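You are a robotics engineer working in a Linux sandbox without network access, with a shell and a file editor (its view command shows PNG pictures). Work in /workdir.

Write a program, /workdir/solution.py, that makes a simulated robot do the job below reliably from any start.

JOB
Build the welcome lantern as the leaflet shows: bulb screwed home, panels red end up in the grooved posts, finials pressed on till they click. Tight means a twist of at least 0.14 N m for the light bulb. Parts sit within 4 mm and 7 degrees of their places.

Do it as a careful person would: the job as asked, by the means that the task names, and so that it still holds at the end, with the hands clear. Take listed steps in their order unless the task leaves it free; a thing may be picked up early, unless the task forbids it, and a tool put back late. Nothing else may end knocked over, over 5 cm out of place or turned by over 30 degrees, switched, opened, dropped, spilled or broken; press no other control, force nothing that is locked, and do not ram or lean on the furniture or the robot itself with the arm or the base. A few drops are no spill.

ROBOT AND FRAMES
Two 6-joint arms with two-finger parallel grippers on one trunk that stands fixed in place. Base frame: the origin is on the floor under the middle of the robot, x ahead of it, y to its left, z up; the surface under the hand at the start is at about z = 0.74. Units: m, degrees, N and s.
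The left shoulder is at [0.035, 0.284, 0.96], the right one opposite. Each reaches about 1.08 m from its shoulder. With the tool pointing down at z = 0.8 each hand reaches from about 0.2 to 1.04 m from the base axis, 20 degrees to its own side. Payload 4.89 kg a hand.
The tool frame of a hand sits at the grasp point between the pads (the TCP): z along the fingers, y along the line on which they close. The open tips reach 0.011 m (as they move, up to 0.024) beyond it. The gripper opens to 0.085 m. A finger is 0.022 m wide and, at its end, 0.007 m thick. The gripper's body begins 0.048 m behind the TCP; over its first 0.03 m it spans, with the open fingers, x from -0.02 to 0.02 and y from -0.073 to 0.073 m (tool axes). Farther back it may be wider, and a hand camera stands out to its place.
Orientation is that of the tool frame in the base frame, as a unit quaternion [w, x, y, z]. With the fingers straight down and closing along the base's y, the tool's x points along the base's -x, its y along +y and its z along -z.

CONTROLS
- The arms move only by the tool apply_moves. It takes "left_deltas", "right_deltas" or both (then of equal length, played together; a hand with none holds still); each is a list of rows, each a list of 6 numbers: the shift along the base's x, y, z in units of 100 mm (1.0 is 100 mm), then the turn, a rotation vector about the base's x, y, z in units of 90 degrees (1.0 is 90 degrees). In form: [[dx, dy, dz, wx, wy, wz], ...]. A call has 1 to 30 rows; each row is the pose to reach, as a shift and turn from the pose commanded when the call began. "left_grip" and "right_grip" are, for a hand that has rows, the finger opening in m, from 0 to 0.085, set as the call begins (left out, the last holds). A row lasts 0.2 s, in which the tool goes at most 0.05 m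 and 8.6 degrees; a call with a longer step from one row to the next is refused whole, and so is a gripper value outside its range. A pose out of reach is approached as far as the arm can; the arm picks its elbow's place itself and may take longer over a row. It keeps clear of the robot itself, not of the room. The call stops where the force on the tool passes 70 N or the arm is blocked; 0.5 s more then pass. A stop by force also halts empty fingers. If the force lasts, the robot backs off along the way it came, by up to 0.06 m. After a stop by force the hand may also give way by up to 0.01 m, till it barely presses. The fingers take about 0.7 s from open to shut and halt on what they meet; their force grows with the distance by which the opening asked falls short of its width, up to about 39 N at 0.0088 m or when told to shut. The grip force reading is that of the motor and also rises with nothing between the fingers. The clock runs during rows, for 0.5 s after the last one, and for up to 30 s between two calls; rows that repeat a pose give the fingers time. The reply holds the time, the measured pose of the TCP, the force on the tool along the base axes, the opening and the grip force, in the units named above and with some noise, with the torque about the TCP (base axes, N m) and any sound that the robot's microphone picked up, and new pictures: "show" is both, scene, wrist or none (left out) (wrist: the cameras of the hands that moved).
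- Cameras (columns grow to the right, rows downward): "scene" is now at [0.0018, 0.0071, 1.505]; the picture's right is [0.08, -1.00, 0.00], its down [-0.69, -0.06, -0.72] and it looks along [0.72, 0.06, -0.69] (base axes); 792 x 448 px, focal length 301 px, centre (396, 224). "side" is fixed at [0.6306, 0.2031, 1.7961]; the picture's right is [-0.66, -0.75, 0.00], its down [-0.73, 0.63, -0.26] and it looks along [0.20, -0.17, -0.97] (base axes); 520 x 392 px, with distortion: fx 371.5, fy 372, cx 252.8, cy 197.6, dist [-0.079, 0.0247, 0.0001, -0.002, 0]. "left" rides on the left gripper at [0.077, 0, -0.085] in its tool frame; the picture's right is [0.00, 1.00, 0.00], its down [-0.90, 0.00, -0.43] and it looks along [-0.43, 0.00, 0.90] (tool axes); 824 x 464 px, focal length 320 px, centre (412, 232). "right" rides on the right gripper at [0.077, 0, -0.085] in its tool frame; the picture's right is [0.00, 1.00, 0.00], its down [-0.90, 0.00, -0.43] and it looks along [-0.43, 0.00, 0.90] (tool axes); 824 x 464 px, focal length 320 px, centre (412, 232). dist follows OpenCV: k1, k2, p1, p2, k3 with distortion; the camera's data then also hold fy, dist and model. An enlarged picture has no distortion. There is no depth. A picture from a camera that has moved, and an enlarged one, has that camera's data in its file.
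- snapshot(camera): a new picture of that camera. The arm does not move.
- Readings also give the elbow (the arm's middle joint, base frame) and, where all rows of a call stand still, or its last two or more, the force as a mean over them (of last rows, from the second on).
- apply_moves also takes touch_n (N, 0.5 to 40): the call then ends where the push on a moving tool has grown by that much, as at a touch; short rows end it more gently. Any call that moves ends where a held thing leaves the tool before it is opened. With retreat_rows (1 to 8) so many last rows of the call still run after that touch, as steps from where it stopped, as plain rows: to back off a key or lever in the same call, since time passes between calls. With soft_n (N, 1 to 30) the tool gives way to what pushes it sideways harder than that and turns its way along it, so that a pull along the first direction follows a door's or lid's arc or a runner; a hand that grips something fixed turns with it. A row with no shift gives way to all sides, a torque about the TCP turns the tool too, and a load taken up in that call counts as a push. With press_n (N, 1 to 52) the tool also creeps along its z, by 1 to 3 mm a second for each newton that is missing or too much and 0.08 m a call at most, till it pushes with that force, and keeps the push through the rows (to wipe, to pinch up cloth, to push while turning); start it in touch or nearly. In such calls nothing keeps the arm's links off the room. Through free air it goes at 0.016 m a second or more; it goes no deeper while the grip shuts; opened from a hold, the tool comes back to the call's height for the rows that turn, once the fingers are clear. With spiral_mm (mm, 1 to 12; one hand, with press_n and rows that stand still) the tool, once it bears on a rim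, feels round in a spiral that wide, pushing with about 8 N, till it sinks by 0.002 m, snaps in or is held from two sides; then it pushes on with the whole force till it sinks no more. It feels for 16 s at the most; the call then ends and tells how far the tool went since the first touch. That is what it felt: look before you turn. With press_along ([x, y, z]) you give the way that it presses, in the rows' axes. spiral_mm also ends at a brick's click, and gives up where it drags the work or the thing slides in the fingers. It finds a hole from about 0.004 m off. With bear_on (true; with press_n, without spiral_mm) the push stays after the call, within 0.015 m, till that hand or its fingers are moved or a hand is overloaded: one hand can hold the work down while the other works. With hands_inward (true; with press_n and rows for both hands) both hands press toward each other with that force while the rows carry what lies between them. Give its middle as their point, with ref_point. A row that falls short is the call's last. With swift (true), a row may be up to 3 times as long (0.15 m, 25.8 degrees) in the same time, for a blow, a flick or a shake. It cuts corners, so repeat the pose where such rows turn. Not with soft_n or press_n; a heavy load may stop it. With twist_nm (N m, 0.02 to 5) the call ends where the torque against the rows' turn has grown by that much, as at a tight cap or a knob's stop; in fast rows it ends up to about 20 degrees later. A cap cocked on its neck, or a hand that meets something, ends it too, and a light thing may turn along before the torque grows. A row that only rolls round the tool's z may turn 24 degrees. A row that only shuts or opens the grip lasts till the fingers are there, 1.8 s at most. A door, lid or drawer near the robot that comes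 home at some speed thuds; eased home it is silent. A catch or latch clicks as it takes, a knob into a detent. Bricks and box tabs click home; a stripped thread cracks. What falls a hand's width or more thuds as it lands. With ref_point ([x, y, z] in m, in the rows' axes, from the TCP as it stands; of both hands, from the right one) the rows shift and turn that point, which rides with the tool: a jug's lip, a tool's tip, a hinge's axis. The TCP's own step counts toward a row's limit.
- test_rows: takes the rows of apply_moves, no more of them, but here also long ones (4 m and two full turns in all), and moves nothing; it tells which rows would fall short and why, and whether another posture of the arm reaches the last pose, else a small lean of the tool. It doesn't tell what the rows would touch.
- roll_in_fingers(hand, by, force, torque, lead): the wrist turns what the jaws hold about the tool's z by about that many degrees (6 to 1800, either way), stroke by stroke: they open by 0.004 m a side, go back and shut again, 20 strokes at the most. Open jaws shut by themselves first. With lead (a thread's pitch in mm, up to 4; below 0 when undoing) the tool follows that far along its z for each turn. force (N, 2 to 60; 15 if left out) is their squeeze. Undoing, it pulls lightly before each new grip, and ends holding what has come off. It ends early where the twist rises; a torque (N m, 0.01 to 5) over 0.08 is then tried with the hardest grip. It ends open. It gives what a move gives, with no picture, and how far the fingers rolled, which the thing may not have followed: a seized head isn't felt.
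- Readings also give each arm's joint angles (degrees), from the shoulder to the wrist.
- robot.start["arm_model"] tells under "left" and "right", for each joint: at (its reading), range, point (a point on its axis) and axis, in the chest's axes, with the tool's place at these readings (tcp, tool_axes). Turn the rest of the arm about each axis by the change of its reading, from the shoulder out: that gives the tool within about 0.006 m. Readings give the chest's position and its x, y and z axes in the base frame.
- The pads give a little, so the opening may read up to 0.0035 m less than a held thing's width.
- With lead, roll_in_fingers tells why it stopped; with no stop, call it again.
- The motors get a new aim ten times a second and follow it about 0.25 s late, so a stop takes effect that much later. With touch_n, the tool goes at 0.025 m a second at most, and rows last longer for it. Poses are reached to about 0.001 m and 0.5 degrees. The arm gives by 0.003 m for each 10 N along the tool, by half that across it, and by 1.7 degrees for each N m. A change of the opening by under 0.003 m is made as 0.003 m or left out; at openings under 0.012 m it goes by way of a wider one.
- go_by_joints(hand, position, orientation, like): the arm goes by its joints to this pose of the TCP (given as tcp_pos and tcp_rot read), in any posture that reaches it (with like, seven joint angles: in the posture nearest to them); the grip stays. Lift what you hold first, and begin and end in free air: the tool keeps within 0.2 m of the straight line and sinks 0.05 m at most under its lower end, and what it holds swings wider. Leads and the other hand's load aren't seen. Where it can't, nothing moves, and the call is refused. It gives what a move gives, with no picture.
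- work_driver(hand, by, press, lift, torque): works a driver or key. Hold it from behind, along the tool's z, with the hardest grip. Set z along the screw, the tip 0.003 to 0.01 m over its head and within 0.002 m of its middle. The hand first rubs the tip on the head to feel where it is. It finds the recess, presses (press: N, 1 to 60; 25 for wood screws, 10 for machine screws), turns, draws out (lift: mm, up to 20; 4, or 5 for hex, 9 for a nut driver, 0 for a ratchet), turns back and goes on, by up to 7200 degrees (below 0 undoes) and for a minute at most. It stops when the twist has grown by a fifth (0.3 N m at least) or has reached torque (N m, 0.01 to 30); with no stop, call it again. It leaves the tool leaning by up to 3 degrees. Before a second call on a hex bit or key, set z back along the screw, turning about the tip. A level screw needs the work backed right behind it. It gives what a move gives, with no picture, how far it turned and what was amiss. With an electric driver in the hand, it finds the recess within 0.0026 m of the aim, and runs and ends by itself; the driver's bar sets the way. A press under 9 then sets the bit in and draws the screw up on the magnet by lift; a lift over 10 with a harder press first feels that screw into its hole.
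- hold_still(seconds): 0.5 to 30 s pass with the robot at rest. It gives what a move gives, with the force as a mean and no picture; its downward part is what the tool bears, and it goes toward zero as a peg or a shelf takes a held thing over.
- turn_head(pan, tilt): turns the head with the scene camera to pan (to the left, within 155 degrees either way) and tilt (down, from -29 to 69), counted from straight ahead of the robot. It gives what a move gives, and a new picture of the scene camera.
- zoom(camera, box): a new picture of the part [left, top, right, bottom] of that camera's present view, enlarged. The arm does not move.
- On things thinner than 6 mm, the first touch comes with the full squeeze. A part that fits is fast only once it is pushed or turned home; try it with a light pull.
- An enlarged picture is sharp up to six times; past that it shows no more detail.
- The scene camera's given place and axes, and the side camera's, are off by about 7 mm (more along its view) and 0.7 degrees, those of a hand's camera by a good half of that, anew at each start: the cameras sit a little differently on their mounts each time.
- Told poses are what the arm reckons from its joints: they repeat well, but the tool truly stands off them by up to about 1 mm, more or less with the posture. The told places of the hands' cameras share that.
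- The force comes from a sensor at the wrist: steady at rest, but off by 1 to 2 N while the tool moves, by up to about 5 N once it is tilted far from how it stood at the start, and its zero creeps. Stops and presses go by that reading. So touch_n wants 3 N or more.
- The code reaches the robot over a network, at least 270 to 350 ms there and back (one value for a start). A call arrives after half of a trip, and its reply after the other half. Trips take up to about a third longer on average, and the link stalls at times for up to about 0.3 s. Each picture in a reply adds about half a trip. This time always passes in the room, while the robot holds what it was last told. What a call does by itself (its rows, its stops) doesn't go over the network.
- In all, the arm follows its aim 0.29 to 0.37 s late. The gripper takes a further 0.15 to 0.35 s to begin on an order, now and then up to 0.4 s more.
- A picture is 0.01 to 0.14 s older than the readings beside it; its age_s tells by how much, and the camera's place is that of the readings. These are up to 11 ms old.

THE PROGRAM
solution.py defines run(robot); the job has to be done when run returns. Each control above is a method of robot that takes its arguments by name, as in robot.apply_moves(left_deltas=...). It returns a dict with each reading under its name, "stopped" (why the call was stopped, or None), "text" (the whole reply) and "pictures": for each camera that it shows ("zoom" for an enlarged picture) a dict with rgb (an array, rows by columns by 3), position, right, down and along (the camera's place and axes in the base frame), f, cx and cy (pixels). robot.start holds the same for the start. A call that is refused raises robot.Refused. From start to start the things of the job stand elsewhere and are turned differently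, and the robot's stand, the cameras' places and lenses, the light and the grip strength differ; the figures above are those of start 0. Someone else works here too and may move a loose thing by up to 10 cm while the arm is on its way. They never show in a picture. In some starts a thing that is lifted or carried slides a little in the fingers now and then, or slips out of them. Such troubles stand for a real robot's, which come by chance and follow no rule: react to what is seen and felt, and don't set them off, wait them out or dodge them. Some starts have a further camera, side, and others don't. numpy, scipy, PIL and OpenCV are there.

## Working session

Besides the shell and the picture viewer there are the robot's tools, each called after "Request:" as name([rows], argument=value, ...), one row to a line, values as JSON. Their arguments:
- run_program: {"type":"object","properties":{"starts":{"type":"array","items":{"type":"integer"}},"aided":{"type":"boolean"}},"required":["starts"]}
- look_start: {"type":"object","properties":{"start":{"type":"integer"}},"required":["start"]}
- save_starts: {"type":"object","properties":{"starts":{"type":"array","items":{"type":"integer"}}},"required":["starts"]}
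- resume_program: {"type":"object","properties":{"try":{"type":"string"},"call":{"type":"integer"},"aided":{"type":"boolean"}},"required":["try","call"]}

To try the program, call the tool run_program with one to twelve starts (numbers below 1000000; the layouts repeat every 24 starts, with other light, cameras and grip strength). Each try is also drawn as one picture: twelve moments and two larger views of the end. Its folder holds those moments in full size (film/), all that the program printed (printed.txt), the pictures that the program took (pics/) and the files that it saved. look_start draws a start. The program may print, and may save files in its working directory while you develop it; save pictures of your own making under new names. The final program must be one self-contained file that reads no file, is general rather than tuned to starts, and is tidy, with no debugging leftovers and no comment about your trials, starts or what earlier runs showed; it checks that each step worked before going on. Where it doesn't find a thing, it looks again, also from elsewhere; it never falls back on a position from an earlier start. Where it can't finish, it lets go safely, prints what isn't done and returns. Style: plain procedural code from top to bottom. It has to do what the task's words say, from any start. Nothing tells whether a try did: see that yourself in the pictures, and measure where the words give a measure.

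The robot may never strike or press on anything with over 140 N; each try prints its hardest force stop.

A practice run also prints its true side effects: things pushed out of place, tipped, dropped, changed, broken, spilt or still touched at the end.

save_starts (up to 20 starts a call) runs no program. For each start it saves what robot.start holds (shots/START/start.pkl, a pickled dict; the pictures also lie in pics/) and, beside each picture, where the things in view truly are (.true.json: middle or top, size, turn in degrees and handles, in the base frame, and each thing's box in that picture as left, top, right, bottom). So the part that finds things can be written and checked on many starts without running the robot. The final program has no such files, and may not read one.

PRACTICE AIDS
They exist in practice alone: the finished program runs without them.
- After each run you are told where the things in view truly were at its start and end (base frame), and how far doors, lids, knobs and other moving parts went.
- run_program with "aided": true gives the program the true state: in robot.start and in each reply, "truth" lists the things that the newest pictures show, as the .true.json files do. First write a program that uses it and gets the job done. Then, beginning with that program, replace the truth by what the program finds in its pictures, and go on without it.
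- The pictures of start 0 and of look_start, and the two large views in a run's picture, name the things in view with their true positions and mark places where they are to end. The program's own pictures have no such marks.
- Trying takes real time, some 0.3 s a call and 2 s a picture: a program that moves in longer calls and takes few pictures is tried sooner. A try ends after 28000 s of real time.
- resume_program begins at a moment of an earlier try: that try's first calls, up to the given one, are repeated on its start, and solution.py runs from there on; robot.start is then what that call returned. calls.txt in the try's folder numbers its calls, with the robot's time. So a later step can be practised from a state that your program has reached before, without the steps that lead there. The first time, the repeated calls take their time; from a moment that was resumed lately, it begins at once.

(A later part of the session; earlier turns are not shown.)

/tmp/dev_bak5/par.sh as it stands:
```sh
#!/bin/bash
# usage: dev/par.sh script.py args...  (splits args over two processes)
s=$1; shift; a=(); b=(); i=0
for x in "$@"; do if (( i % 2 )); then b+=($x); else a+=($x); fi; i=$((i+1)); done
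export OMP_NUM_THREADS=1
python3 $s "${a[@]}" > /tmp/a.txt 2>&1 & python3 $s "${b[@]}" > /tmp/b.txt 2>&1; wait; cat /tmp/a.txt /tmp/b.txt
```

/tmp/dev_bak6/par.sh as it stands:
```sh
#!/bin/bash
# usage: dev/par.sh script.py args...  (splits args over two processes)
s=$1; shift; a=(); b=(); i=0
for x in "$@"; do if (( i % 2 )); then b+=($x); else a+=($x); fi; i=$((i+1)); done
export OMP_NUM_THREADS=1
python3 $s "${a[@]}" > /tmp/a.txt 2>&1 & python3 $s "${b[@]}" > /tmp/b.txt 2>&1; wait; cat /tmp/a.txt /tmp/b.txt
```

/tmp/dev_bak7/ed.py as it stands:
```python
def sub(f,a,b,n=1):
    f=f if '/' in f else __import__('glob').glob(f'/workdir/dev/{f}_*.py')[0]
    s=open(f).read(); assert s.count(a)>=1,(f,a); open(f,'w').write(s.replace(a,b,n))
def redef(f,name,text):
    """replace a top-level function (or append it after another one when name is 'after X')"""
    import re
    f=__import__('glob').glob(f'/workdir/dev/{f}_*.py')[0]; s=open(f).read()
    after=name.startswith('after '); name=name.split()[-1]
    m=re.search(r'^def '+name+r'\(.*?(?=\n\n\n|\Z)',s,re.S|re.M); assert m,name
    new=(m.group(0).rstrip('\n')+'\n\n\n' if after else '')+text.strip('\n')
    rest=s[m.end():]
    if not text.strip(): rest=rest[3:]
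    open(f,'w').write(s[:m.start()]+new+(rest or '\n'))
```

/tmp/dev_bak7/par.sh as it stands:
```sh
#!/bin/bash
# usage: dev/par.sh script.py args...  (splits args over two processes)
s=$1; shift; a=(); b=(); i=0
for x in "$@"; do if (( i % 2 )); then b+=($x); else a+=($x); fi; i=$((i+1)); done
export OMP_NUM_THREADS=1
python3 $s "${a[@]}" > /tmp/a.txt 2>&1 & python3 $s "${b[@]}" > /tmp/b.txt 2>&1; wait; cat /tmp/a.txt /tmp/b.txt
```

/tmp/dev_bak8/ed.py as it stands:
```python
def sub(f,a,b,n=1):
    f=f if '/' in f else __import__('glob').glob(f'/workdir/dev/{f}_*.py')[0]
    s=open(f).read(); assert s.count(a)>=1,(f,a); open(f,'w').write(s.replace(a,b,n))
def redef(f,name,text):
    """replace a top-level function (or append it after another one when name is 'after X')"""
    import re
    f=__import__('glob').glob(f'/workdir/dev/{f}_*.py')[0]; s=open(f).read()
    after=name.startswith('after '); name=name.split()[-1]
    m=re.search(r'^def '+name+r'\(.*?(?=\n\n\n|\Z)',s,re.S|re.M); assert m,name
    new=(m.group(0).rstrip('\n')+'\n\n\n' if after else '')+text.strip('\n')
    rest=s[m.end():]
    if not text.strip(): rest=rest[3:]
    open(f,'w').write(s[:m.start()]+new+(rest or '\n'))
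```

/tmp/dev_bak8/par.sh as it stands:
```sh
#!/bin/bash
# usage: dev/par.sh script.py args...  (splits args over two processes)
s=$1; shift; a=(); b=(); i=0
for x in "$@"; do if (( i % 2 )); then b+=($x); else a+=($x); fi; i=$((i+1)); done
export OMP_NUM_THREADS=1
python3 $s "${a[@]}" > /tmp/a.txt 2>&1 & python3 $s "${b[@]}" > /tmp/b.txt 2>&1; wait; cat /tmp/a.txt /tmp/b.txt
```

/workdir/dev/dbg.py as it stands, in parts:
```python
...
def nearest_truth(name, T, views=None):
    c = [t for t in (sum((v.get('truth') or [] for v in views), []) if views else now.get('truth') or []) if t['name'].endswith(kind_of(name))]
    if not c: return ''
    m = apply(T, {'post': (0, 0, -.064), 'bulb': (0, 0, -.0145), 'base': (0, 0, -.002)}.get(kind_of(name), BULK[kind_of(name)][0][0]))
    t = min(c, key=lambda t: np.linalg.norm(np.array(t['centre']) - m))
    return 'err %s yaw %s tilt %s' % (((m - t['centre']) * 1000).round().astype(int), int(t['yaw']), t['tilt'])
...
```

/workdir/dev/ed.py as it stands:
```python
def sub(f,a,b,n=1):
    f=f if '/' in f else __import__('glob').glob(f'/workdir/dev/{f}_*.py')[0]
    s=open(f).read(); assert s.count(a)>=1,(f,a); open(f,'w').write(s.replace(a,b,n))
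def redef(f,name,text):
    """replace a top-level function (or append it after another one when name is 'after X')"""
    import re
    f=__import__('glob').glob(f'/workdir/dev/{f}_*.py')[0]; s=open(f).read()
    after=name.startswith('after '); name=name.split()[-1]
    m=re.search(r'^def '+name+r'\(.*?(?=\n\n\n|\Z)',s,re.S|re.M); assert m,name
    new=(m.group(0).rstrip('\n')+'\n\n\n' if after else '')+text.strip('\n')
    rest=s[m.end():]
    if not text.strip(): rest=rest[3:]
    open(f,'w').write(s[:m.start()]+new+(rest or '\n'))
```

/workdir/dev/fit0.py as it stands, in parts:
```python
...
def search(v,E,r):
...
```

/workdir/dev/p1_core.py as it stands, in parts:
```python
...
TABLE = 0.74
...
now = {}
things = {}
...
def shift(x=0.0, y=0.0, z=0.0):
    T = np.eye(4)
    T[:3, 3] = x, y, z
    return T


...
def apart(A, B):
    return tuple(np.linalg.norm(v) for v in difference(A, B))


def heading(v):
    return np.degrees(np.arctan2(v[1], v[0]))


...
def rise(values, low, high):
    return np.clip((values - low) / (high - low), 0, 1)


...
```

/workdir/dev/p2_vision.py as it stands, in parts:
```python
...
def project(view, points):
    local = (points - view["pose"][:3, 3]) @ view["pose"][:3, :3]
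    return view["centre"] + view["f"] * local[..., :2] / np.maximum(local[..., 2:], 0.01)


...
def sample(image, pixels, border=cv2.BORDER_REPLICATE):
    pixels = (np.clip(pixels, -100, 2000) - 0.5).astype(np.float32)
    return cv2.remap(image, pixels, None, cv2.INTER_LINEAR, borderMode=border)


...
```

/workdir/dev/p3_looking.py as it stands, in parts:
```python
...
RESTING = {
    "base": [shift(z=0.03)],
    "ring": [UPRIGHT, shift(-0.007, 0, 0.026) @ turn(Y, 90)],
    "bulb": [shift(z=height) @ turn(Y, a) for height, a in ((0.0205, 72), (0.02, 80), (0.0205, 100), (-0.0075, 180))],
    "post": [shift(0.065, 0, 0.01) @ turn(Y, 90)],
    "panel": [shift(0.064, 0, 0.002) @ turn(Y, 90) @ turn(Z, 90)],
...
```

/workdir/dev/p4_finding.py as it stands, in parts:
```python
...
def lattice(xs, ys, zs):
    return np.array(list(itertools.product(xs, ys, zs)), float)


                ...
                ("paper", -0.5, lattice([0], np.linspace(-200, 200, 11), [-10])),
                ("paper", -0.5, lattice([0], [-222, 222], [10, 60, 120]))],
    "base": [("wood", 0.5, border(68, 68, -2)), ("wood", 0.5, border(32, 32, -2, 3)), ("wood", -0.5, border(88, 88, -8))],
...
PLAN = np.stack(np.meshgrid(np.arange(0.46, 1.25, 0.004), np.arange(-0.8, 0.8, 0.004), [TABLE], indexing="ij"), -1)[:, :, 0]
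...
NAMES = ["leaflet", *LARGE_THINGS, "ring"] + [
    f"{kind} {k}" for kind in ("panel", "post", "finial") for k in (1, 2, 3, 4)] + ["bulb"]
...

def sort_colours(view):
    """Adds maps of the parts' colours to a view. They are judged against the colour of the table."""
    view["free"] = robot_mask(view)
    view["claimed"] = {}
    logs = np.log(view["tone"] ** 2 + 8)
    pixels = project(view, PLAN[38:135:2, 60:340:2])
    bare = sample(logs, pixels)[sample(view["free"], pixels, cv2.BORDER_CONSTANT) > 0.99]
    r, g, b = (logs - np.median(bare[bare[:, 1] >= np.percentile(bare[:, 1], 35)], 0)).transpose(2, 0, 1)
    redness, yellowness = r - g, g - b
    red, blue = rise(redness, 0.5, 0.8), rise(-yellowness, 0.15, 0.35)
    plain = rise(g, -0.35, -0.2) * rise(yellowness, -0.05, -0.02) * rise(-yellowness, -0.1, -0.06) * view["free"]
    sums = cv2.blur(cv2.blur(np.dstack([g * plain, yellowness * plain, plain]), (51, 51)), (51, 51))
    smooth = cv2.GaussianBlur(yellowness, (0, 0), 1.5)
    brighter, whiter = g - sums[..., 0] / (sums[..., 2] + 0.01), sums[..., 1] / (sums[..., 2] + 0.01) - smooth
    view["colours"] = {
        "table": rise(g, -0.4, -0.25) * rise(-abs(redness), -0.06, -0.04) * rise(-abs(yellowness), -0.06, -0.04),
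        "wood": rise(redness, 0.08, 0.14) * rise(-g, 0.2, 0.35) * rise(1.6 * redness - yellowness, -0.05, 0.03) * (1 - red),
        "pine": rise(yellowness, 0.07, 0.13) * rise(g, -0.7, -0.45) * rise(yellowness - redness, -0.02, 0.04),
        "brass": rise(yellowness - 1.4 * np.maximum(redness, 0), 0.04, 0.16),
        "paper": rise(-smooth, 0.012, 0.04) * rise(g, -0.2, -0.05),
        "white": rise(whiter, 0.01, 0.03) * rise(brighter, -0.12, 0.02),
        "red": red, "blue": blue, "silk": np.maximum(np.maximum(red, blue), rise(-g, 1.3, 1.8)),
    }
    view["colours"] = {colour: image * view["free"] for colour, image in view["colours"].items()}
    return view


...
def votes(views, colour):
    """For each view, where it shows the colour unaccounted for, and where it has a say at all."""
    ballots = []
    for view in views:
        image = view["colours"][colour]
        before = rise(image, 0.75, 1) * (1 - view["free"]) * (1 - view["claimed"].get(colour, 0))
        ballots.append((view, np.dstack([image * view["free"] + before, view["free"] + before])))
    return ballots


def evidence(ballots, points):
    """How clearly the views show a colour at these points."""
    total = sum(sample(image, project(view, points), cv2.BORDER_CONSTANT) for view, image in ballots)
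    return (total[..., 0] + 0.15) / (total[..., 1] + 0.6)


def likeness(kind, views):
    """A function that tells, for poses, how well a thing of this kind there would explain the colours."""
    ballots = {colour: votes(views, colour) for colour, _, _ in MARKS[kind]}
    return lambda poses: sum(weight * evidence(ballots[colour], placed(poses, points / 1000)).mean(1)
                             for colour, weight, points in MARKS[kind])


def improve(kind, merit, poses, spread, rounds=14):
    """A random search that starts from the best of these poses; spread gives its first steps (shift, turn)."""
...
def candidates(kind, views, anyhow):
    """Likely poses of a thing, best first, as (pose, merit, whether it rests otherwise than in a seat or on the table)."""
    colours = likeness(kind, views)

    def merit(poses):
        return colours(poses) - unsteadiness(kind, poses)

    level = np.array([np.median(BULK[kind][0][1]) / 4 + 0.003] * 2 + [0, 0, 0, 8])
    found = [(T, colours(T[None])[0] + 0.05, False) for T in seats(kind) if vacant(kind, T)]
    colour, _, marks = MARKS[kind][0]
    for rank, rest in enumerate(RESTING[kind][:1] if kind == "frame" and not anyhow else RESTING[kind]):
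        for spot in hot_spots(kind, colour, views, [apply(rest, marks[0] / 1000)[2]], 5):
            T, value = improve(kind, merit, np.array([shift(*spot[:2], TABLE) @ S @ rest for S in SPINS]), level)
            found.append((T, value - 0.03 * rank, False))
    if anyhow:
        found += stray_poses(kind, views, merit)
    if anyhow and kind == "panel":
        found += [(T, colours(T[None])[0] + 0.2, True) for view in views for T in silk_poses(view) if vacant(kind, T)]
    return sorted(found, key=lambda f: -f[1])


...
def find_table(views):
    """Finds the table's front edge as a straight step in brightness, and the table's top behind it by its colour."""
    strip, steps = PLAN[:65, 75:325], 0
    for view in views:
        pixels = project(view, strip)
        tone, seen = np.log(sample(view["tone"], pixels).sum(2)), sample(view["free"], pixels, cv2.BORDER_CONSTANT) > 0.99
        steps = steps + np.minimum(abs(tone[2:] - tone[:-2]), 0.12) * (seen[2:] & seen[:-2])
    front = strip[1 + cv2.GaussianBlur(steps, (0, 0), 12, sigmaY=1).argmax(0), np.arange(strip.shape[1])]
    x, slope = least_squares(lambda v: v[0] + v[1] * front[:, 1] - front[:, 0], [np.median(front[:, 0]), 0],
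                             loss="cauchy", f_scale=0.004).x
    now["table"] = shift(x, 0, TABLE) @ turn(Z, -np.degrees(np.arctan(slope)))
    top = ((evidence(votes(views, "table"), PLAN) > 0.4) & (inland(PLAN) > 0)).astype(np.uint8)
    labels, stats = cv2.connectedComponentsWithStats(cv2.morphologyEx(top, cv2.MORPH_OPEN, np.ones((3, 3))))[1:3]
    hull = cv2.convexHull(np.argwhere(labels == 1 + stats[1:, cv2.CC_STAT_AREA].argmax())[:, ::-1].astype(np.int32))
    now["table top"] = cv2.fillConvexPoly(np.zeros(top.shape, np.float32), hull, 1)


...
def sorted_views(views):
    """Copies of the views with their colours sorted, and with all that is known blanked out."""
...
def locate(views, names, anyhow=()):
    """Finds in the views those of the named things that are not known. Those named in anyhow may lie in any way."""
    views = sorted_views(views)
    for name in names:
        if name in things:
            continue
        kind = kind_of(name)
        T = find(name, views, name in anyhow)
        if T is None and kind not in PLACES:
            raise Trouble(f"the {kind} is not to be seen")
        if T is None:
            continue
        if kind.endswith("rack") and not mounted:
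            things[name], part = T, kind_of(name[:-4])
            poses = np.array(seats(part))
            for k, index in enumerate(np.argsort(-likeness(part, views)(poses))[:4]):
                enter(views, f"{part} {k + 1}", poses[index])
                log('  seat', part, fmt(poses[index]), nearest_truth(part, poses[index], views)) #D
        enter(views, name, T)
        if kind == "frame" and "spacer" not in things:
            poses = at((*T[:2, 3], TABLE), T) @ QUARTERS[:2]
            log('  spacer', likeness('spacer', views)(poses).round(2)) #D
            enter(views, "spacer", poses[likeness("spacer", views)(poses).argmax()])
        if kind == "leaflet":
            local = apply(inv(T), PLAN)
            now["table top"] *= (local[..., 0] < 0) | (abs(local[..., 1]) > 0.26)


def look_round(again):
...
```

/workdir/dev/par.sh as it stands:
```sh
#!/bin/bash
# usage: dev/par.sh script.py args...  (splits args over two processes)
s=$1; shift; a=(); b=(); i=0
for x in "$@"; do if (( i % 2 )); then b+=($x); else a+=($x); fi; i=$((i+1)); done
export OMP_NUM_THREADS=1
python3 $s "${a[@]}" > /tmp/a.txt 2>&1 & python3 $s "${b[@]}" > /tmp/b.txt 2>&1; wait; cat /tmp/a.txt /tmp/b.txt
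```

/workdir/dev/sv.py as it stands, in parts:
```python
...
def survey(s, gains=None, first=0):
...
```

View /tmp/m.png

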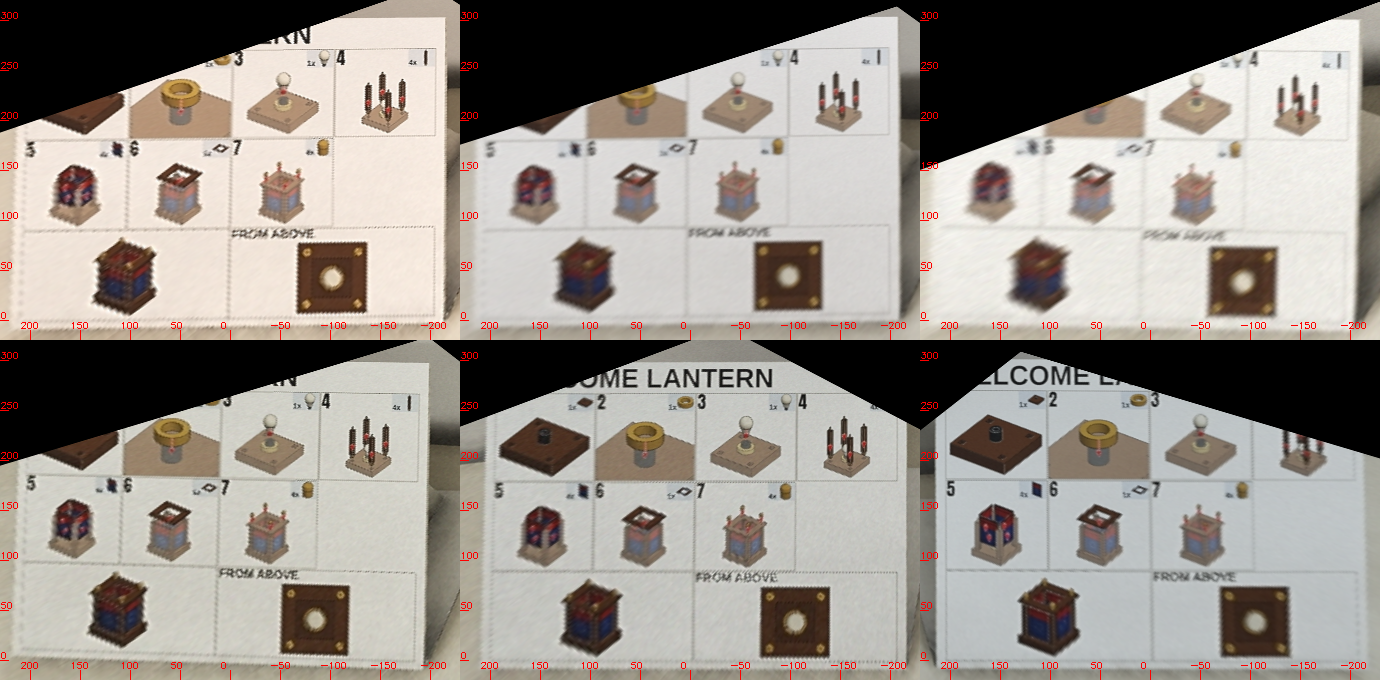

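```bash
cd /workdir && cat > dev/t50.py <<'E'
exec(open('/workdir/dev/sv.py').read())
TR=pickle.load(open('/tmp/truths.pkl','rb'))
G={'n':None,'l':{'left':(268,272,268)},'r':{'right':(275,270,258)},'b':{'left':(268,272,268),'right':(275,270,258)},'w':{'left':(280,262,236),'right':(262,255,240)}}
REF=pickle.load(open('/tmp/ref.pkl','rb')) if os.path.exists('/tmp/ref.pkl') else {}
log=lambda *a: L.append(' '.join(map(str,a)))
for arg in sys.argv[1:]:
    s,modes=re.match(r'(\d+)(\w+)',arg).groups(); s=int(s)
    for m in modes:
        t0=time.time(); L=[]; vs=survey(s,G[m]); things.clear(); bad=[]
        for v in vs: v['truth']=TR[s%24]
        try: locate(vs,NAMES)
        except Trouble as e: bad.append(str(e))
        else:
            for n in NAMES:
                if n not in things: bad.append(n+' missing'); continue
                e=re.search(r'err \[(.*?)\]',nearest_truth(n,things[n],vs[:1]))
                if e and np.linalg.norm(list(map(int,e.group(1).split())))>(32 if n=='bulb' else 16): bad.append(n+' '+e.group(1))
                if not e and s%24 in REF:
                    d=apart(things[n],REF[s%24][n])
                    if d[0]>0.02 or n=='leaflet' and d[1]>5: bad.append('%s off %.0f mm %.0f'%(n,d[0]*1000,d[1]))
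            if m=='n': pickle.dump(dict(things),open(f'/tmp/ref_{s}.pkl','wb'))
        mer={k:re.search(r'merit (\S+)',l).group(1) for l in L for k in ('leaflet','bulb') if 'found '+k in l}
        print(s,m,mer,bad or '','%.0fs'%(time.time()-t0),flush=True)
E
rm -f /tmp/ref.pkl; time dev/par.sh dev/t50.py $(for s in $(seq 180 203) 172 69; do echo ${s}n; done) 2>&1 | sort
```

```text
172 n {'leaflet': '0.47', 'bulb': '0.69'}  16s
180 n {'leaflet': '0.58', 'bulb': '0.75'}  14s
181 n {'leaflet': '0.47', 'bulb': '0.54'}  14s
182 n {'leaflet': '0.56', 'bulb': '0.67'}  15s
183 n {'leaflet': '0.55', 'bulb': '0.74'}  15s
184 n {'leaflet': '0.49', 'bulb': '0.66'}  16s
185 n {'leaflet': '0.52', 'bulb': '0.57'}  16s
186 n {'leaflet': '0.61', 'bulb': '0.73'}  15s
187 n {'leaflet': '0.62', 'bulb': '0.80'}  15s
188 n {'leaflet': '0.56', 'bulb': '0.61'}  15s
189 n {'leaflet': '0.57', 'bulb': '0.65'}  15s
190 n {'leaflet': '0.55', 'bulb': '0.72'}  17s
191 n {'leaflet': '0.59', 'bulb': '0.71'}  18s
192 n {'leaflet': '0.59', 'bulb': '0.76'}  16s
193 n {'leaflet': '0.59', 'bulb': '0.76'}  16s
194 n {'leaflet': '0.52', 'bulb': '0.68'}  16s
195 n {'leaflet': '0.60', 'bulb': '0.68'}  15s
196 n {} ['the leaflet is not to be seen'] 5s
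197 n {'leaflet': '0.58', 'bulb': '0.63'}  15s
198 n {'leaflet': '0.58', 'bulb': '0.54'}  16s
199 n {'leaflet': '0.57', 'bulb': '0.70'}  17s
200 n {'leaflet': '0.57', 'bulb': '0.59'}  17s
201 n {'leaflet': '0.50', 'bulb': '0.57'}  16s
202 n {'leaflet': '0.55', 'bulb': '0.62'}  16s
203 n {'leaflet': '0.52', 'bulb': '0.70'}  15s
69 n {'leaflet': '0.47', 'bulb': '0.66'}  17s
real	3m25.575s
user	6m15.172s
sys	0m15.654s
```

```bash
cd /workdir && cp -r dev /tmp/dev_bak9 && python3 - <<'E'
import pickle,os
R={}
for s in [172]+list(range(180,204)):
    if os.path.exists(f'/tmp/ref_{s}.pkl'): R[s%24]=pickle.load(open(f'/tmp/ref_{s}.pkl','rb'))
print(len(R)); pickle.dump(R,open('/tmp/ref.pkl','wb'))
exec(open('/workdir/dev/ed.py').read())
sub('p4','''    view["claimed"] = {}
    logs = np.log''','''    view["claimed"] = {}
    view["glare"] = rise(view["tone"][..., 2] ** 2, 240, 250)
    logs = np.log''')
sub('p4','''    """For each view, where it shows the colour unaccounted for, and where it has a say at all."""''','''    """For each view, where it shows the colour unaccounted for, and where it has a say. Glare makes all whites alike."""''')
sub('p4','''        ballots.append((view, np.dstack([image * view["free"] + before, view["free"] + before])))''','''        dazzled = view["glare"] * (1 - image) * (colour in ("paper", "white"))
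        ballots.append((view, np.dstack([image * view["free"] + before, (1 - dazzled) * view["free"] + before])))''')
E
time dev/par.sh dev/t50.py 196n 69n 172n $(for s in 180 181 182 184 185 188 194 197 198 200 201 202; do echo ${s}lrb; done) 2>&1 | sort
```

```text
24
172 n {'leaflet': '0.55', 'bulb': '0.69'}  17s
180 b {} ['the leaflet is not to be seen'] 5s
180 l {'leaflet': '0.49', 'bulb': '0.75'}  16s
180 r {'leaflet': '0.56', 'bulb': '0.71'} ['finial 1  65 198   1', 'finial 2  62 169   1', 'finial 4  70 240   1'] 15s
181 b {} ['the leaflet is not to be seen'] 5s
181 l {'leaflet': '0.38', 'bulb': '0.52'} ['finial 3 -46 305   1'] 15s
181 r {'leaflet': '0.46', 'bulb': '0.49'} ['finial 2 -145  -77    1', 'finial 3 missing', 'finial 4 missing'] 15s
182 b {'leaflet': '0.52', 'bulb': '0.60'} ['leaflet off 726 mm 4', 'finial 4 138 255   1', 'bulb 409 115   0'] 15s
182 l {'leaflet': '0.50', 'bulb': '0.62'}  16s
182 r {'leaflet': '0.55', 'bulb': '0.65'}  16s
184 b {} ['the leaflet is not to be seen'] 5s
184 l {'leaflet': '0.41', 'bulb': '0.62'}  16s
184 r {'leaflet': '0.48', 'bulb': '0.65'}  15s
185 b {} ['the leaflet is not to be seen'] 5s
185 l {'leaflet': '0.50', 'bulb': '0.55'}  15s
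185 r {'leaflet': '0.41', 'bulb': '0.52'}  17s
188 b {} ['the leaflet is not to be seen'] 5s
188 l {'leaflet': '0.50', 'bulb': '0.53'}  16s
188 r {'leaflet': '0.54', 'bulb': '0.57'}  17s
194 b {'leaflet': '0.45', 'bulb': '0.64'}  17s
194 l {'leaflet': '0.50', 'bulb': '0.63'}  17s
194 r {'leaflet': '0.51', 'bulb': '0.68'}  17s
196 n {'leaflet': '0.37', 'bulb': '0.59'}  17s
197 b {'leaflet': '0.43', 'bulb': '0.59'} ['leaflet off 710 mm 6', 'ring missing', 'finial 4 59 68  3', 'bulb 124 120   0'] 17s
197 l {'leaflet': '0.48', 'bulb': '0.65'} ['ring missing'] 18s
197 r {'leaflet': '0.59', 'bulb': '0.66'} ['ring missing'] 18s
198 b {'leaflet': '0.56', 'bulb': '0.52'} ['bulb 24 23 -6'] 19s
198 l {'leaflet': '0.50', 'bulb': '0.52'} ['bulb 24 23 -6'] 18s
198 r {'leaflet': '0.62', 'bulb': '0.55'}  19s
200 b {} ['the leaflet is not to be seen'] 7s
200 l {'leaflet': '0.50', 'bulb': '0.58'}  18s
200 r {'leaflet': '0.51', 'bulb': '0.61'}  18s
201 b {'leaflet': '0.48', 'bulb': '0.60'} ['leaflet off 925 mm 90', 'bulb 83 -2  0'] 18s
201 l {'leaflet': '0.49', 'bulb': '0.59'}  18s
201 r {'leaflet': '0.44', 'bulb': '0.59'}  20s
202 b {} ['the leaflet is not to be seen'] 5s
202 l {'leaflet': '0.51', 'bulb': '0.60'}  18s
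202 r {'leaflet': '0.49', 'bulb': '0.61'} ['finial 1 286 150   1', 'finial 2 missing', 'finial 3 missing', 'finial 4 missing'] 18s
69 n {'leaflet': '0.47', 'bulb': '0.66'}  17s
real	5m0.587s
user	8m48.508s
sys	0m23.584s
```

```bash
cd /workdir && cat > dev/t51.py <<'E'
exec(open('/workdir/dev/sv.py').read())
G={'n':None,'l':{'left':(268,272,268)},'r':{'right':(275,270,258)},'b':{'left':(268,272,268),'right':(275,270,258)},'w':{'left':(280,262,236),'right':(262,255,240)}}
rows=[]
for arg in sys.argv[1:]:
    s,m,k,c=arg.split(','); vs=survey(int(s),G[m]); things.clear(); vs=sorted_views(vs); v=vs[int(k)]
    print(arg, now['table'][:3,3], heading(now['table'][:3,0]))
    plan=np.dstack([evidence(votes(vs,'table'),PLAN),now['table top']*.5,evidence(votes(vs,c),PLAN+.01*Z)])[::-1,::-1]*255
    rows.append(np.hstack([cv2.resize(x.astype(np.float32),(550,310)) for x in (v['rgb'][...,::-1],np.dstack([v['colours'][c]*255]*3),plan)]))
cv2.imwrite('/tmp/m.png',np.vstack(rows))
E
python3 dev/t51.py 180,r,5,brass 197,l,2,brass 202,r,5,brass 196,n,2,brass
```

```text
180,r,5,brass [0.57600439 0.         0.74      ] 0.00016320733303958523
197,l,2,brass [0.58003876 0.         0.74      ] -0.006144177077863129
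202,r,5,brass [0.58001542 0.         0.74      ] -0.0017670663659431487
196,n,2,brass [0.58252307 0.         0.74      ] 0.3455735282836217[ WARN:0@1.904] global loadsave.cpp:1063 imwrite_ Unsupported depth image for selected encoder is fallbacked to CV_8U.
```

View /tmp/m.png

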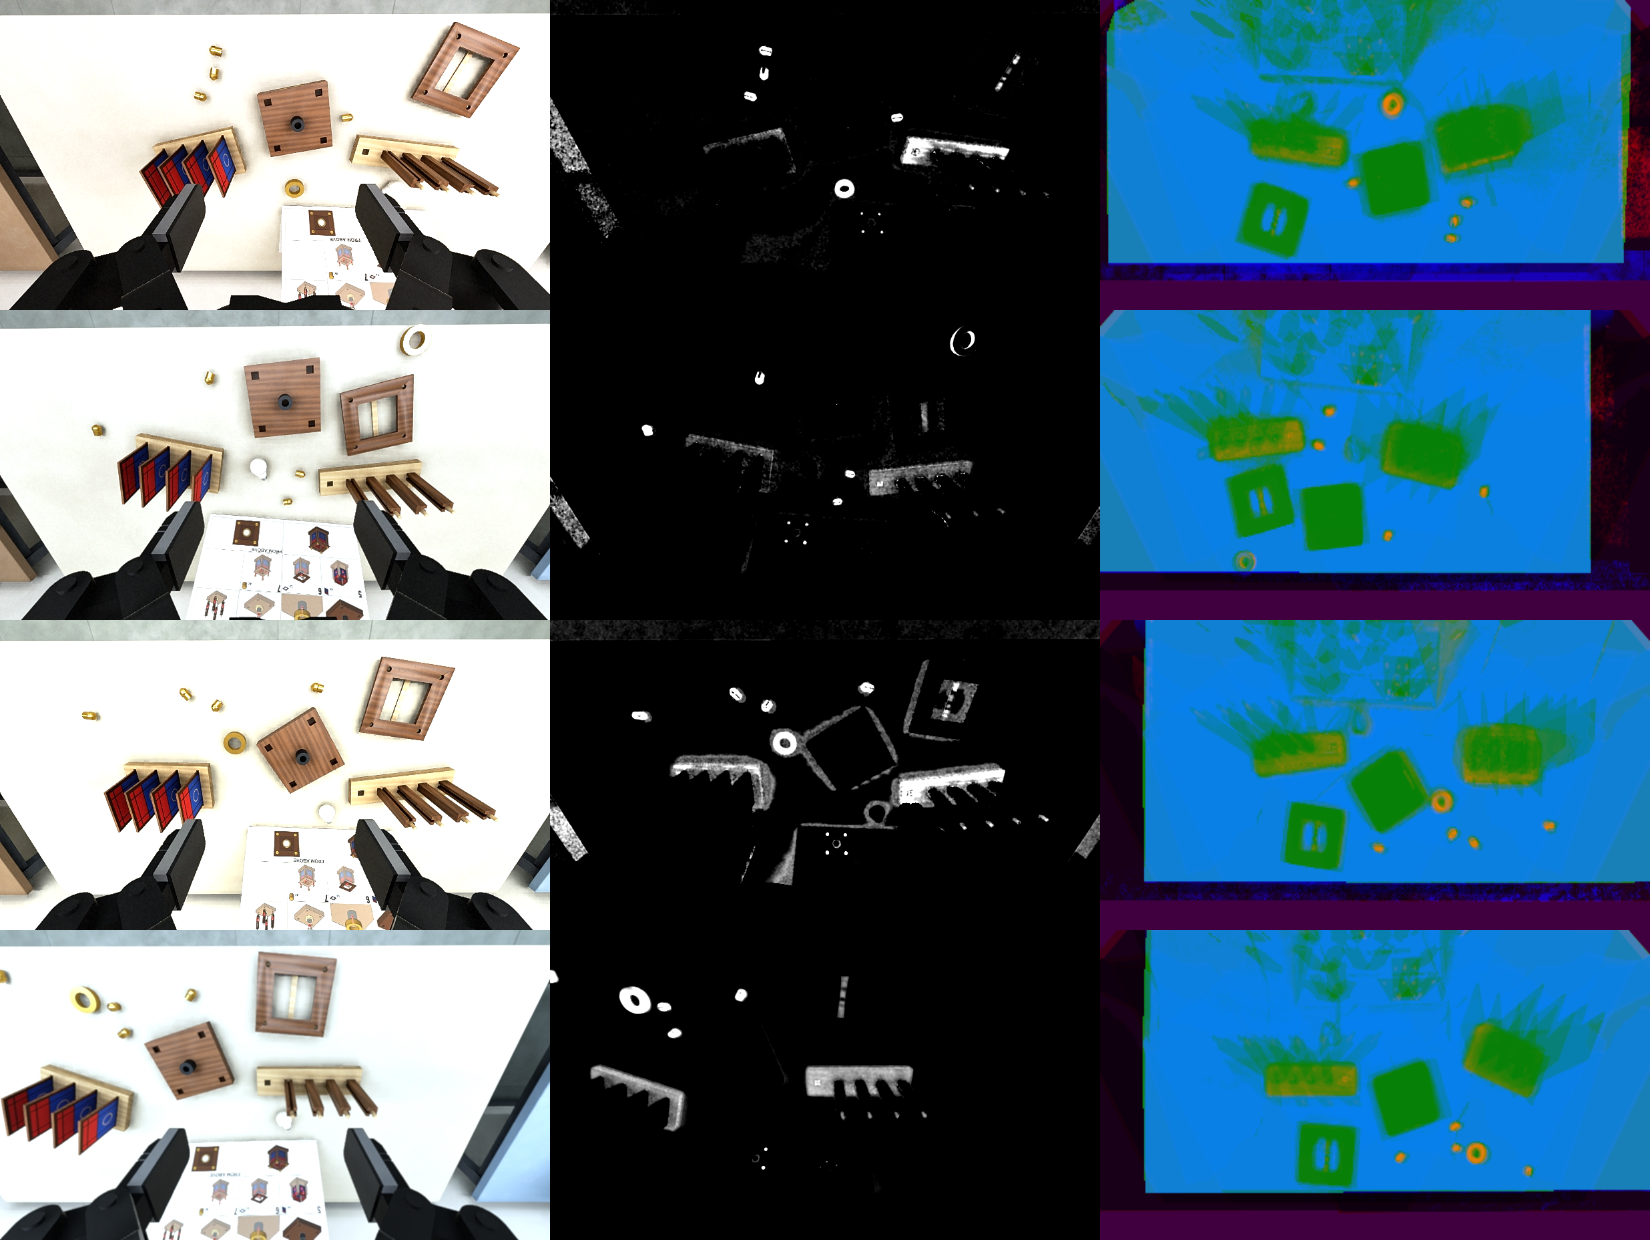

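```bash
cd /workdir && grep -n "^def at\b" -A8 dev/p1_core.py; grep -n "^SPINS" dev/*.py; grep -n "table top" dev/p*.py; python3 - <<'E'
exec(open('/workdir/dev/ed.py').read())
sub('p4','''                ("paper", -0.5, lattice([0], [-222, 222], [10, 60, 120]))],''','''                ("paper", -0.5, lattice([0], [-222, 222], [10, 60, 120])),
                ("dark", 1, np.vstack([lattice([0], [-124, -82, 82, 124], [28, 56]), lattice([0], [145, 165], [132, 205])])),
                ("dark", -1, np.vstack([lattice([0], [-150, -56, 0, 56, 150], [20, 60]), lattice([0], [-103, 103], [100, 150])]))],''')
sub('p4','''        "red": red, "blue": blue, "silk"''','''        "dark": rise(-g, 0.4, 0.7), "red": red, "blue": blue, "silk"''')
sub('p4','''    if anyhow:
        found += stray_poses''','''    if kind == "leaflet":
        anywhere = [shift(*spot) @ RESTING[kind][0] for spot in PLAN[::4, ::4][now["table top"][::4, ::4] > 0]]
        found.append((*improve(kind, merit, np.array(anywhere), level), False))
    if anyhow:
        found += stray_poses''')
sub('p4','''    now["table top"] = cv2.fillConvexPoly(np.zeros(top.shape, np.float32), hull, 1)''','''    now["table top"] = cv2.erode(cv2.fillConvexPoly(np.zeros(top.shape, np.float32), hull, 1), np.ones((1, 13)))''')
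E
time dev/par.sh dev/t50.py 196n 69n 172n $(for s in 180 181 182 184 185 188 194 197 198 200 201 202; do echo ${s}nlrb; done) 2>&1 | sort
```

```text
67:def at(point, T):
68-    """The orientation of T, put at this point."""
69-    T = T.copy()
70-    T[..., :3, 3] = point
71-    return T
72-
73-
74-def apply(T, points):
75-    return np.asarray(points, float) @ T[:3, :3].T + T[:3, 3]
dev/p5_handling.py:6:SPINS = [turn(Z, a) for a in range(0, 360, 15)]
dev/p2_vision.py:169:    """Which points lie behind the table top, the gripper, the known things, or the named part at T."""
dev/p4_finding.py:118:    on_table = sample(now["table top"], (spots - PLAN[0, 0])[..., 1::-1] / 0.004 + 0.5, cv2.BORDER_CONSTANT) > 0.5
dev/p4_finding.py:165:    density = [(evidence(ballots, PLAN + h * Z) - 0.25) * now["table top"] for h in heights]
dev/p4_finding.py:291:    now["table top"] = cv2.fillConvexPoly(np.zeros(top.shape, np.float32), hull, 1)
dev/p4_finding.py:337:            now["table top"] *= (local[..., 0] < 0) | (abs(local[..., 1]) > 0.26)
172 n {'leaflet': '1.38', 'bulb': '0.69'}  21s
181 b {'leaflet': '0.74', 'bulb': '0.56'} ['finial 2 -141  -77    3', 'finial 3 -44 305   1', 'finial 4 missing', 'bulb -86 -36   0'] 21s
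181 l {'leaflet': '0.99', 'bulb': '0.52'} ['finial 3 -44 305   1'] 21s
181 n {'leaflet': '1.09', 'bulb': '0.55'}  20s
181 r {'leaflet': '1.06', 'bulb': '0.49'} ['finial 2 -145  -77    1', 'finial 3 missing', 'finial 4 missing'] 20s
184 b {'leaflet': '0.81', 'bulb': '0.55'} ['bulb -58 -57   0'] 20s
184 l {'leaflet': '1.09', 'bulb': '0.62'}  21s
184 n {'leaflet': '1.18', 'bulb': '0.66'}  21s
184 r {'leaflet': '1.15', 'bulb': '0.65'}  20s
188 b {'leaflet': '1.06', 'bulb': '0.57'} ['bulb  253 -228    0'] 21s
188 l {'leaflet': '1.26', 'bulb': '0.53'}  21s
188 n {'leaflet': '1.32', 'bulb': '0.61'}  20s
188 r {'leaflet': '1.29', 'bulb': '0.57'}  21s
196 n {'leaflet': '1.21', 'bulb': '0.59'}  23s
197 b {'leaflet': '1.11', 'bulb': '0.59'} ['ring missing', 'bulb 124 120   0'] 20s
197 l {'leaflet': '1.26', 'bulb': '0.65'} ['ring missing'] 21s
197 n {'leaflet': '1.37', 'bulb': '0.63'}  20s
197 r {'leaflet': '1.36', 'bulb': '0.66'} ['ring missing'] 21s
200 b {'leaflet': '0.96', 'bulb': '0.51'} ['finial 2 247 249   3', 'finial 3 317 266   1', 'finial 4 missing', 'bulb 323 -47   0'] 20s
200 l {'leaflet': '1.34', 'bulb': '0.58'}  20s
200 n {'leaflet': '1.42', 'bulb': '0.59'}  20s
200 r {'leaflet': '1.35', 'bulb': '0.61'}  21s
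202 b {'leaflet': '0.98', 'bulb': '0.51'} ['finial 1 285 157   1', 'finial 2 167 -33   1', 'finial 3 247 107   3', 'finial 4 287 118   1', 'bulb 11 70  0'] 20s
202 l {'leaflet': '1.29', 'bulb': '0.60'}  21s
202 n {'leaflet': '1.34', 'bulb': '0.62'}  20s
202 r {'leaflet': '1.27', 'bulb': '0.61'} ['finial 1 285 147   1', 'finial 2 missing', 'finial 3 280 179   1', 'finial 4 missing'] 21s
dev/par.sh: line 6: 11099 Killed                     python3 $s "${b[@]}" > /tmp/b.txt 2>&1
real	8m57.415s
user	7m45.251s
sys	0m58.437s
```

```bash
cd /workdir && cat > /tmp/sat.py <<'E'
import glob,cv2,numpy as np,re,os
res={}
for d in sorted(glob.glob('runs/*_start*')):
    s=int(d.split('start')[1])
    if s in res or not os.path.exists(f'{d}/pics/000_left.png'): continue
    res[s]=[np.percentile(cv2.GaussianBlur(cv2.imread(f'{d}/pics/000_{h}.png'),(0,0),1.5).reshape(-1,3),75,axis=0)[::-1] for h in ('left','right')]
a=np.array(list(res.values()))
print(np.sort(a[...,1].ravel()).astype(int)); print(np.corrcoef(a[:,0,1],a[:,1,1]))
l=np.log(a.reshape(-1,3)+8); print('redness',np.percentile(l[:,0]-l[:,1],[1,10,50,90,99]).round(3),'yellow',np.percentile(l[:,1]-l[:,2],[1,10,50,90,99]).round(3))
E
python3 /tmp/sat.py; free -m
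```

```text
[151 160 167 168 169 170 173 174 175 177 178 178 180 180 180 180 180 180
 181 182 183 184 184 185 185 185 186 186 186 186 186 187 187 187 187 187
 188 188 188 188 188 188 189 189 189 189 189 189 189 190 190 190 190 191
 191 191 191 192 192 193 193 193 193 193 193 194 194 194 194 194 194 194
 194 195 195 195 195 196 196 196 196 196 196 197 197 197 197 197 198 198
 198 198 198 198 199 199 199 199 199 199 200 200 200 201 201 201 201 201
 201 202 202 202 202 202 202 202 203 203 204 204 204 204 204 204 205 205
 205 205 206 206 206 206 207 207 207 207 208 208 208 208 208 208 208 209
 209 209 209 209 210 210 210 210 210 210 211 211 211 211 211 211 211 211
 211 212 212 212 212 212 213 213 214 214 214 214 214 215 215 215 215 216
 216 216 216 216 216 217 217 218 218 218 218 219 219 220 220 221 221 221
 222 222 223 223 224 224 225 226 227 227 229 230 235 238 244 249 254 255]
[[1.         0.02234729]
 [0.02234729 1.        ]]
redness [-0.047  0.     0.029  0.058  0.087] yellow [0.014 0.04  0.071 0.097 0.115]
               total        used        free      shared  buff/cache   available
Mem:            3984         327        3475          13         408        3657
Swap:              0           0           0
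```

```bash
cd /workdir && python3 - <<'E'
exec(open('/workdir/dev/ed.py').read())
sub('p4','''def sort_colours(view):''','''def against_table(view):
    """Log ratios of the picture's red, green and blue to the table's. Where the table burns out, glare takes its tint."""
    logs = np.log((view["tone"] ** 2 + 8) / 263)
    pixels = project(view, PLAN[38:135:2, 60:340:2])
    bare = sample(logs, pixels)[sample(view["free"], pixels, cv2.BORDER_CONSTANT) > 0.99]
    lit, sound = np.percentile(bare[:, 1], 35), bare[bare.max(1) < -0.03]
    tint = np.median(sound[sound[:, 1] >= min(lit, np.percentile(sound[:, 1], 85))], 0)
    table = tint - tint[1] + np.median(bare[bare[:, 1] >= lit, 1])
    ratios = logs - table
    return ratios + rise(logs, -0.04, -0.015) * rise(table, -0.09, -0.06) * (ratios.max(2, keepdims=True) - ratios)


def sort_colours(view):''')
sub('p4','''    view["glare"] = rise(view["tone"][..., 2] ** 2, 240, 250)
    logs = np.log(view["tone"] ** 2 + 8)
    pixels = project(view, PLAN[38:135:2, 60:340:2])
    bare = sample(logs, pixels)[sample(view["free"], pixels, cv2.BORDER_CONSTANT) > 0.99]
    r, g, b = (logs - np.median(bare[bare[:, 1] >= np.percentile(bare[:, 1], 35)], 0)).transpose(2, 0, 1)
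''','''    view["glare"] = rise(view["tone"][..., 1:].max(2) ** 2, 242, 250)
    r, g, b = against_table(view).transpose(2, 0, 1)
''')
sub('p4','''improve(kind, merit, np.array(anywhere), level)''','''improve(kind, colours, np.array(anywhere), level)''')
E
(time dev/par.sh dev/t50.py 196n 69n 172n 190n $(for s in 180 181 182 184 185 188 194 197 198 200 201 202; do echo ${s}lrb; done)) 2>&1 | sort
```

```text
172 n {'leaflet': '1.31', 'bulb': '0.66'}  17s
180 b {'leaflet': '0.89', 'bulb': '0.47'}  17s
180 l {'leaflet': '1.28', 'bulb': '0.75'}  17s
180 r {'leaflet': '1.26', 'bulb': '0.70'}  17s
181 b {'leaflet': '0.75'} ['bulb missing'] 17s
181 l {'leaflet': '0.96', 'bulb': '0.48'}  17s
181 r {'leaflet': '1.02', 'bulb': '0.50'}  17s
182 b {'leaflet': '1.03'} ['bulb missing'] 17s
182 l {'leaflet': '1.29', 'bulb': '0.62'}  17s
182 r {'leaflet': '1.29', 'bulb': '0.62'}  17s
184 b {'leaflet': '0.86'} ['bulb missing'] 17s
184 l {'leaflet': '1.09', 'bulb': '0.62'}  17s
184 r {'leaflet': '1.15', 'bulb': '0.62'}  17s
185 b {'leaflet': '0.73'} ['bulb missing'] 17s
185 l {'leaflet': '1.04', 'bulb': '0.46'}  17s
185 r {'leaflet': '1.04', 'bulb': '0.46'}  17s
188 b {'leaflet': '0.93'} ['bulb missing'] 17s
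188 l {'leaflet': '1.24', 'bulb': '0.52'}  17s
188 r {'leaflet': '1.28', 'bulb': '0.57'}  17s
190 n {'leaflet': '1.15', 'bulb': '0.68'}  17s
194 b {'leaflet': '1.24'} ['bulb missing'] 17s
194 l {'leaflet': '1.31', 'bulb': '0.57'}  17s
194 r {'leaflet': '1.30', 'bulb': '0.65'}  17s
196 n {'leaflet': '1.21', 'bulb': '0.59'}  17s
197 b {'leaflet': '0.97'} ['ring missing', 'bulb missing'] 17s
197 l {'leaflet': '1.26', 'bulb': '0.60'} ['ring missing'] 17s
197 r {'leaflet': '1.34', 'bulb': '0.65'} ['ring missing'] 17s
198 b {'leaflet': '0.93'} ['bulb missing'] 18s
198 l {'leaflet': '1.23', 'bulb': '0.53'} ['bulb 21 24 -6'] 17s
198 r {'leaflet': '1.27', 'bulb': '0.44'}  18s
200 b {'leaflet': '0.96'} ['bulb missing'] 18s
200 l {'leaflet': '1.31', 'bulb': '0.58'}  18s
200 r {'leaflet': '1.34', 'bulb': '0.62'}  18s
201 b {'leaflet': '1.00'} ['bulb missing'] 18s
201 l {'leaflet': '1.24', 'bulb': '0.53'}  17s
201 r {'leaflet': '1.20', 'bulb': '0.53'}  18s
202 b {'leaflet': '0.94'} ['bulb missing'] 18s
202 l {'leaflet': '1.28', 'bulb': '0.56'}  18s
202 r {'leaflet': '1.23', 'bulb': '0.61'}  18s
69 n {'leaflet': '1.06', 'bulb': '0.63'}  17s
real	5m46.130s
sys	0m29.060s
user	10m47.486s
```

```bash
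cd /workdir && cat > /tmp/t.py <<'E'
exec(open('/workdir/dev/sv.py').read())
TR=pickle.load(open('/tmp/truths.pkl','rb'))
rows=[]
for s in list(range(60,72))+list(range(168,204)):
    vs=survey(s); things.clear(); vs=sorted_views(vs)
    c=[t for t in TR[s%24] if t['name']=='brass ring'][0]['centre']
    m=likeness('ring',vs)
    T,v=improve('ring',m,np.array([shift(c[0],c[1],TABLE)]),np.array([.004,.004,0,0,0,8]),8)
    print(s,round(v,2),end='; ')
    if v<0.55:
        row=[]
        for w in vs:
            p=project(w,np.array(c)); row.append(cv2.resize(cv2.getRectSubPix(w['rgb'][...,::-1].astype(np.uint8),(70,70),tuple(map(float,p))),(140,140)))
        rows.append(np.hstack(row))
cv2.imwrite('/tmp/m.png',np.vstack(rows))
E
python3 /tmp/t.py
```

```text
60 0.88; 61 0.85; 62 0.85; 63 0.8; 64 0.89; 65 0.84; 66 0.78; 67 0.89; 68 0.84; 69 0.82; 70 0.69; 71 0.84; 168 0.69; 169 0.88; 170 0.84; 171 0.87; 172 0.82; 173 0.48; 174 0.8; 175 0.87; 176 0.76; 177 0.78; 178 0.8; 179 0.6; 180 0.77; 181 0.69; 182 0.89; 183 0.85; 184 0.9; 185 0.79; 186 0.82; 187 0.86; 188 0.85; 189 0.82; 190 0.82; 191 0.86; 192 0.67; 193 0.89; 194 0.86; 195 0.86; 196 0.84; 197 0.52; 198 0.81; 199 0.87; 200 0.77; 201 0.58; 202 0.79; 203 0.69; 
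```

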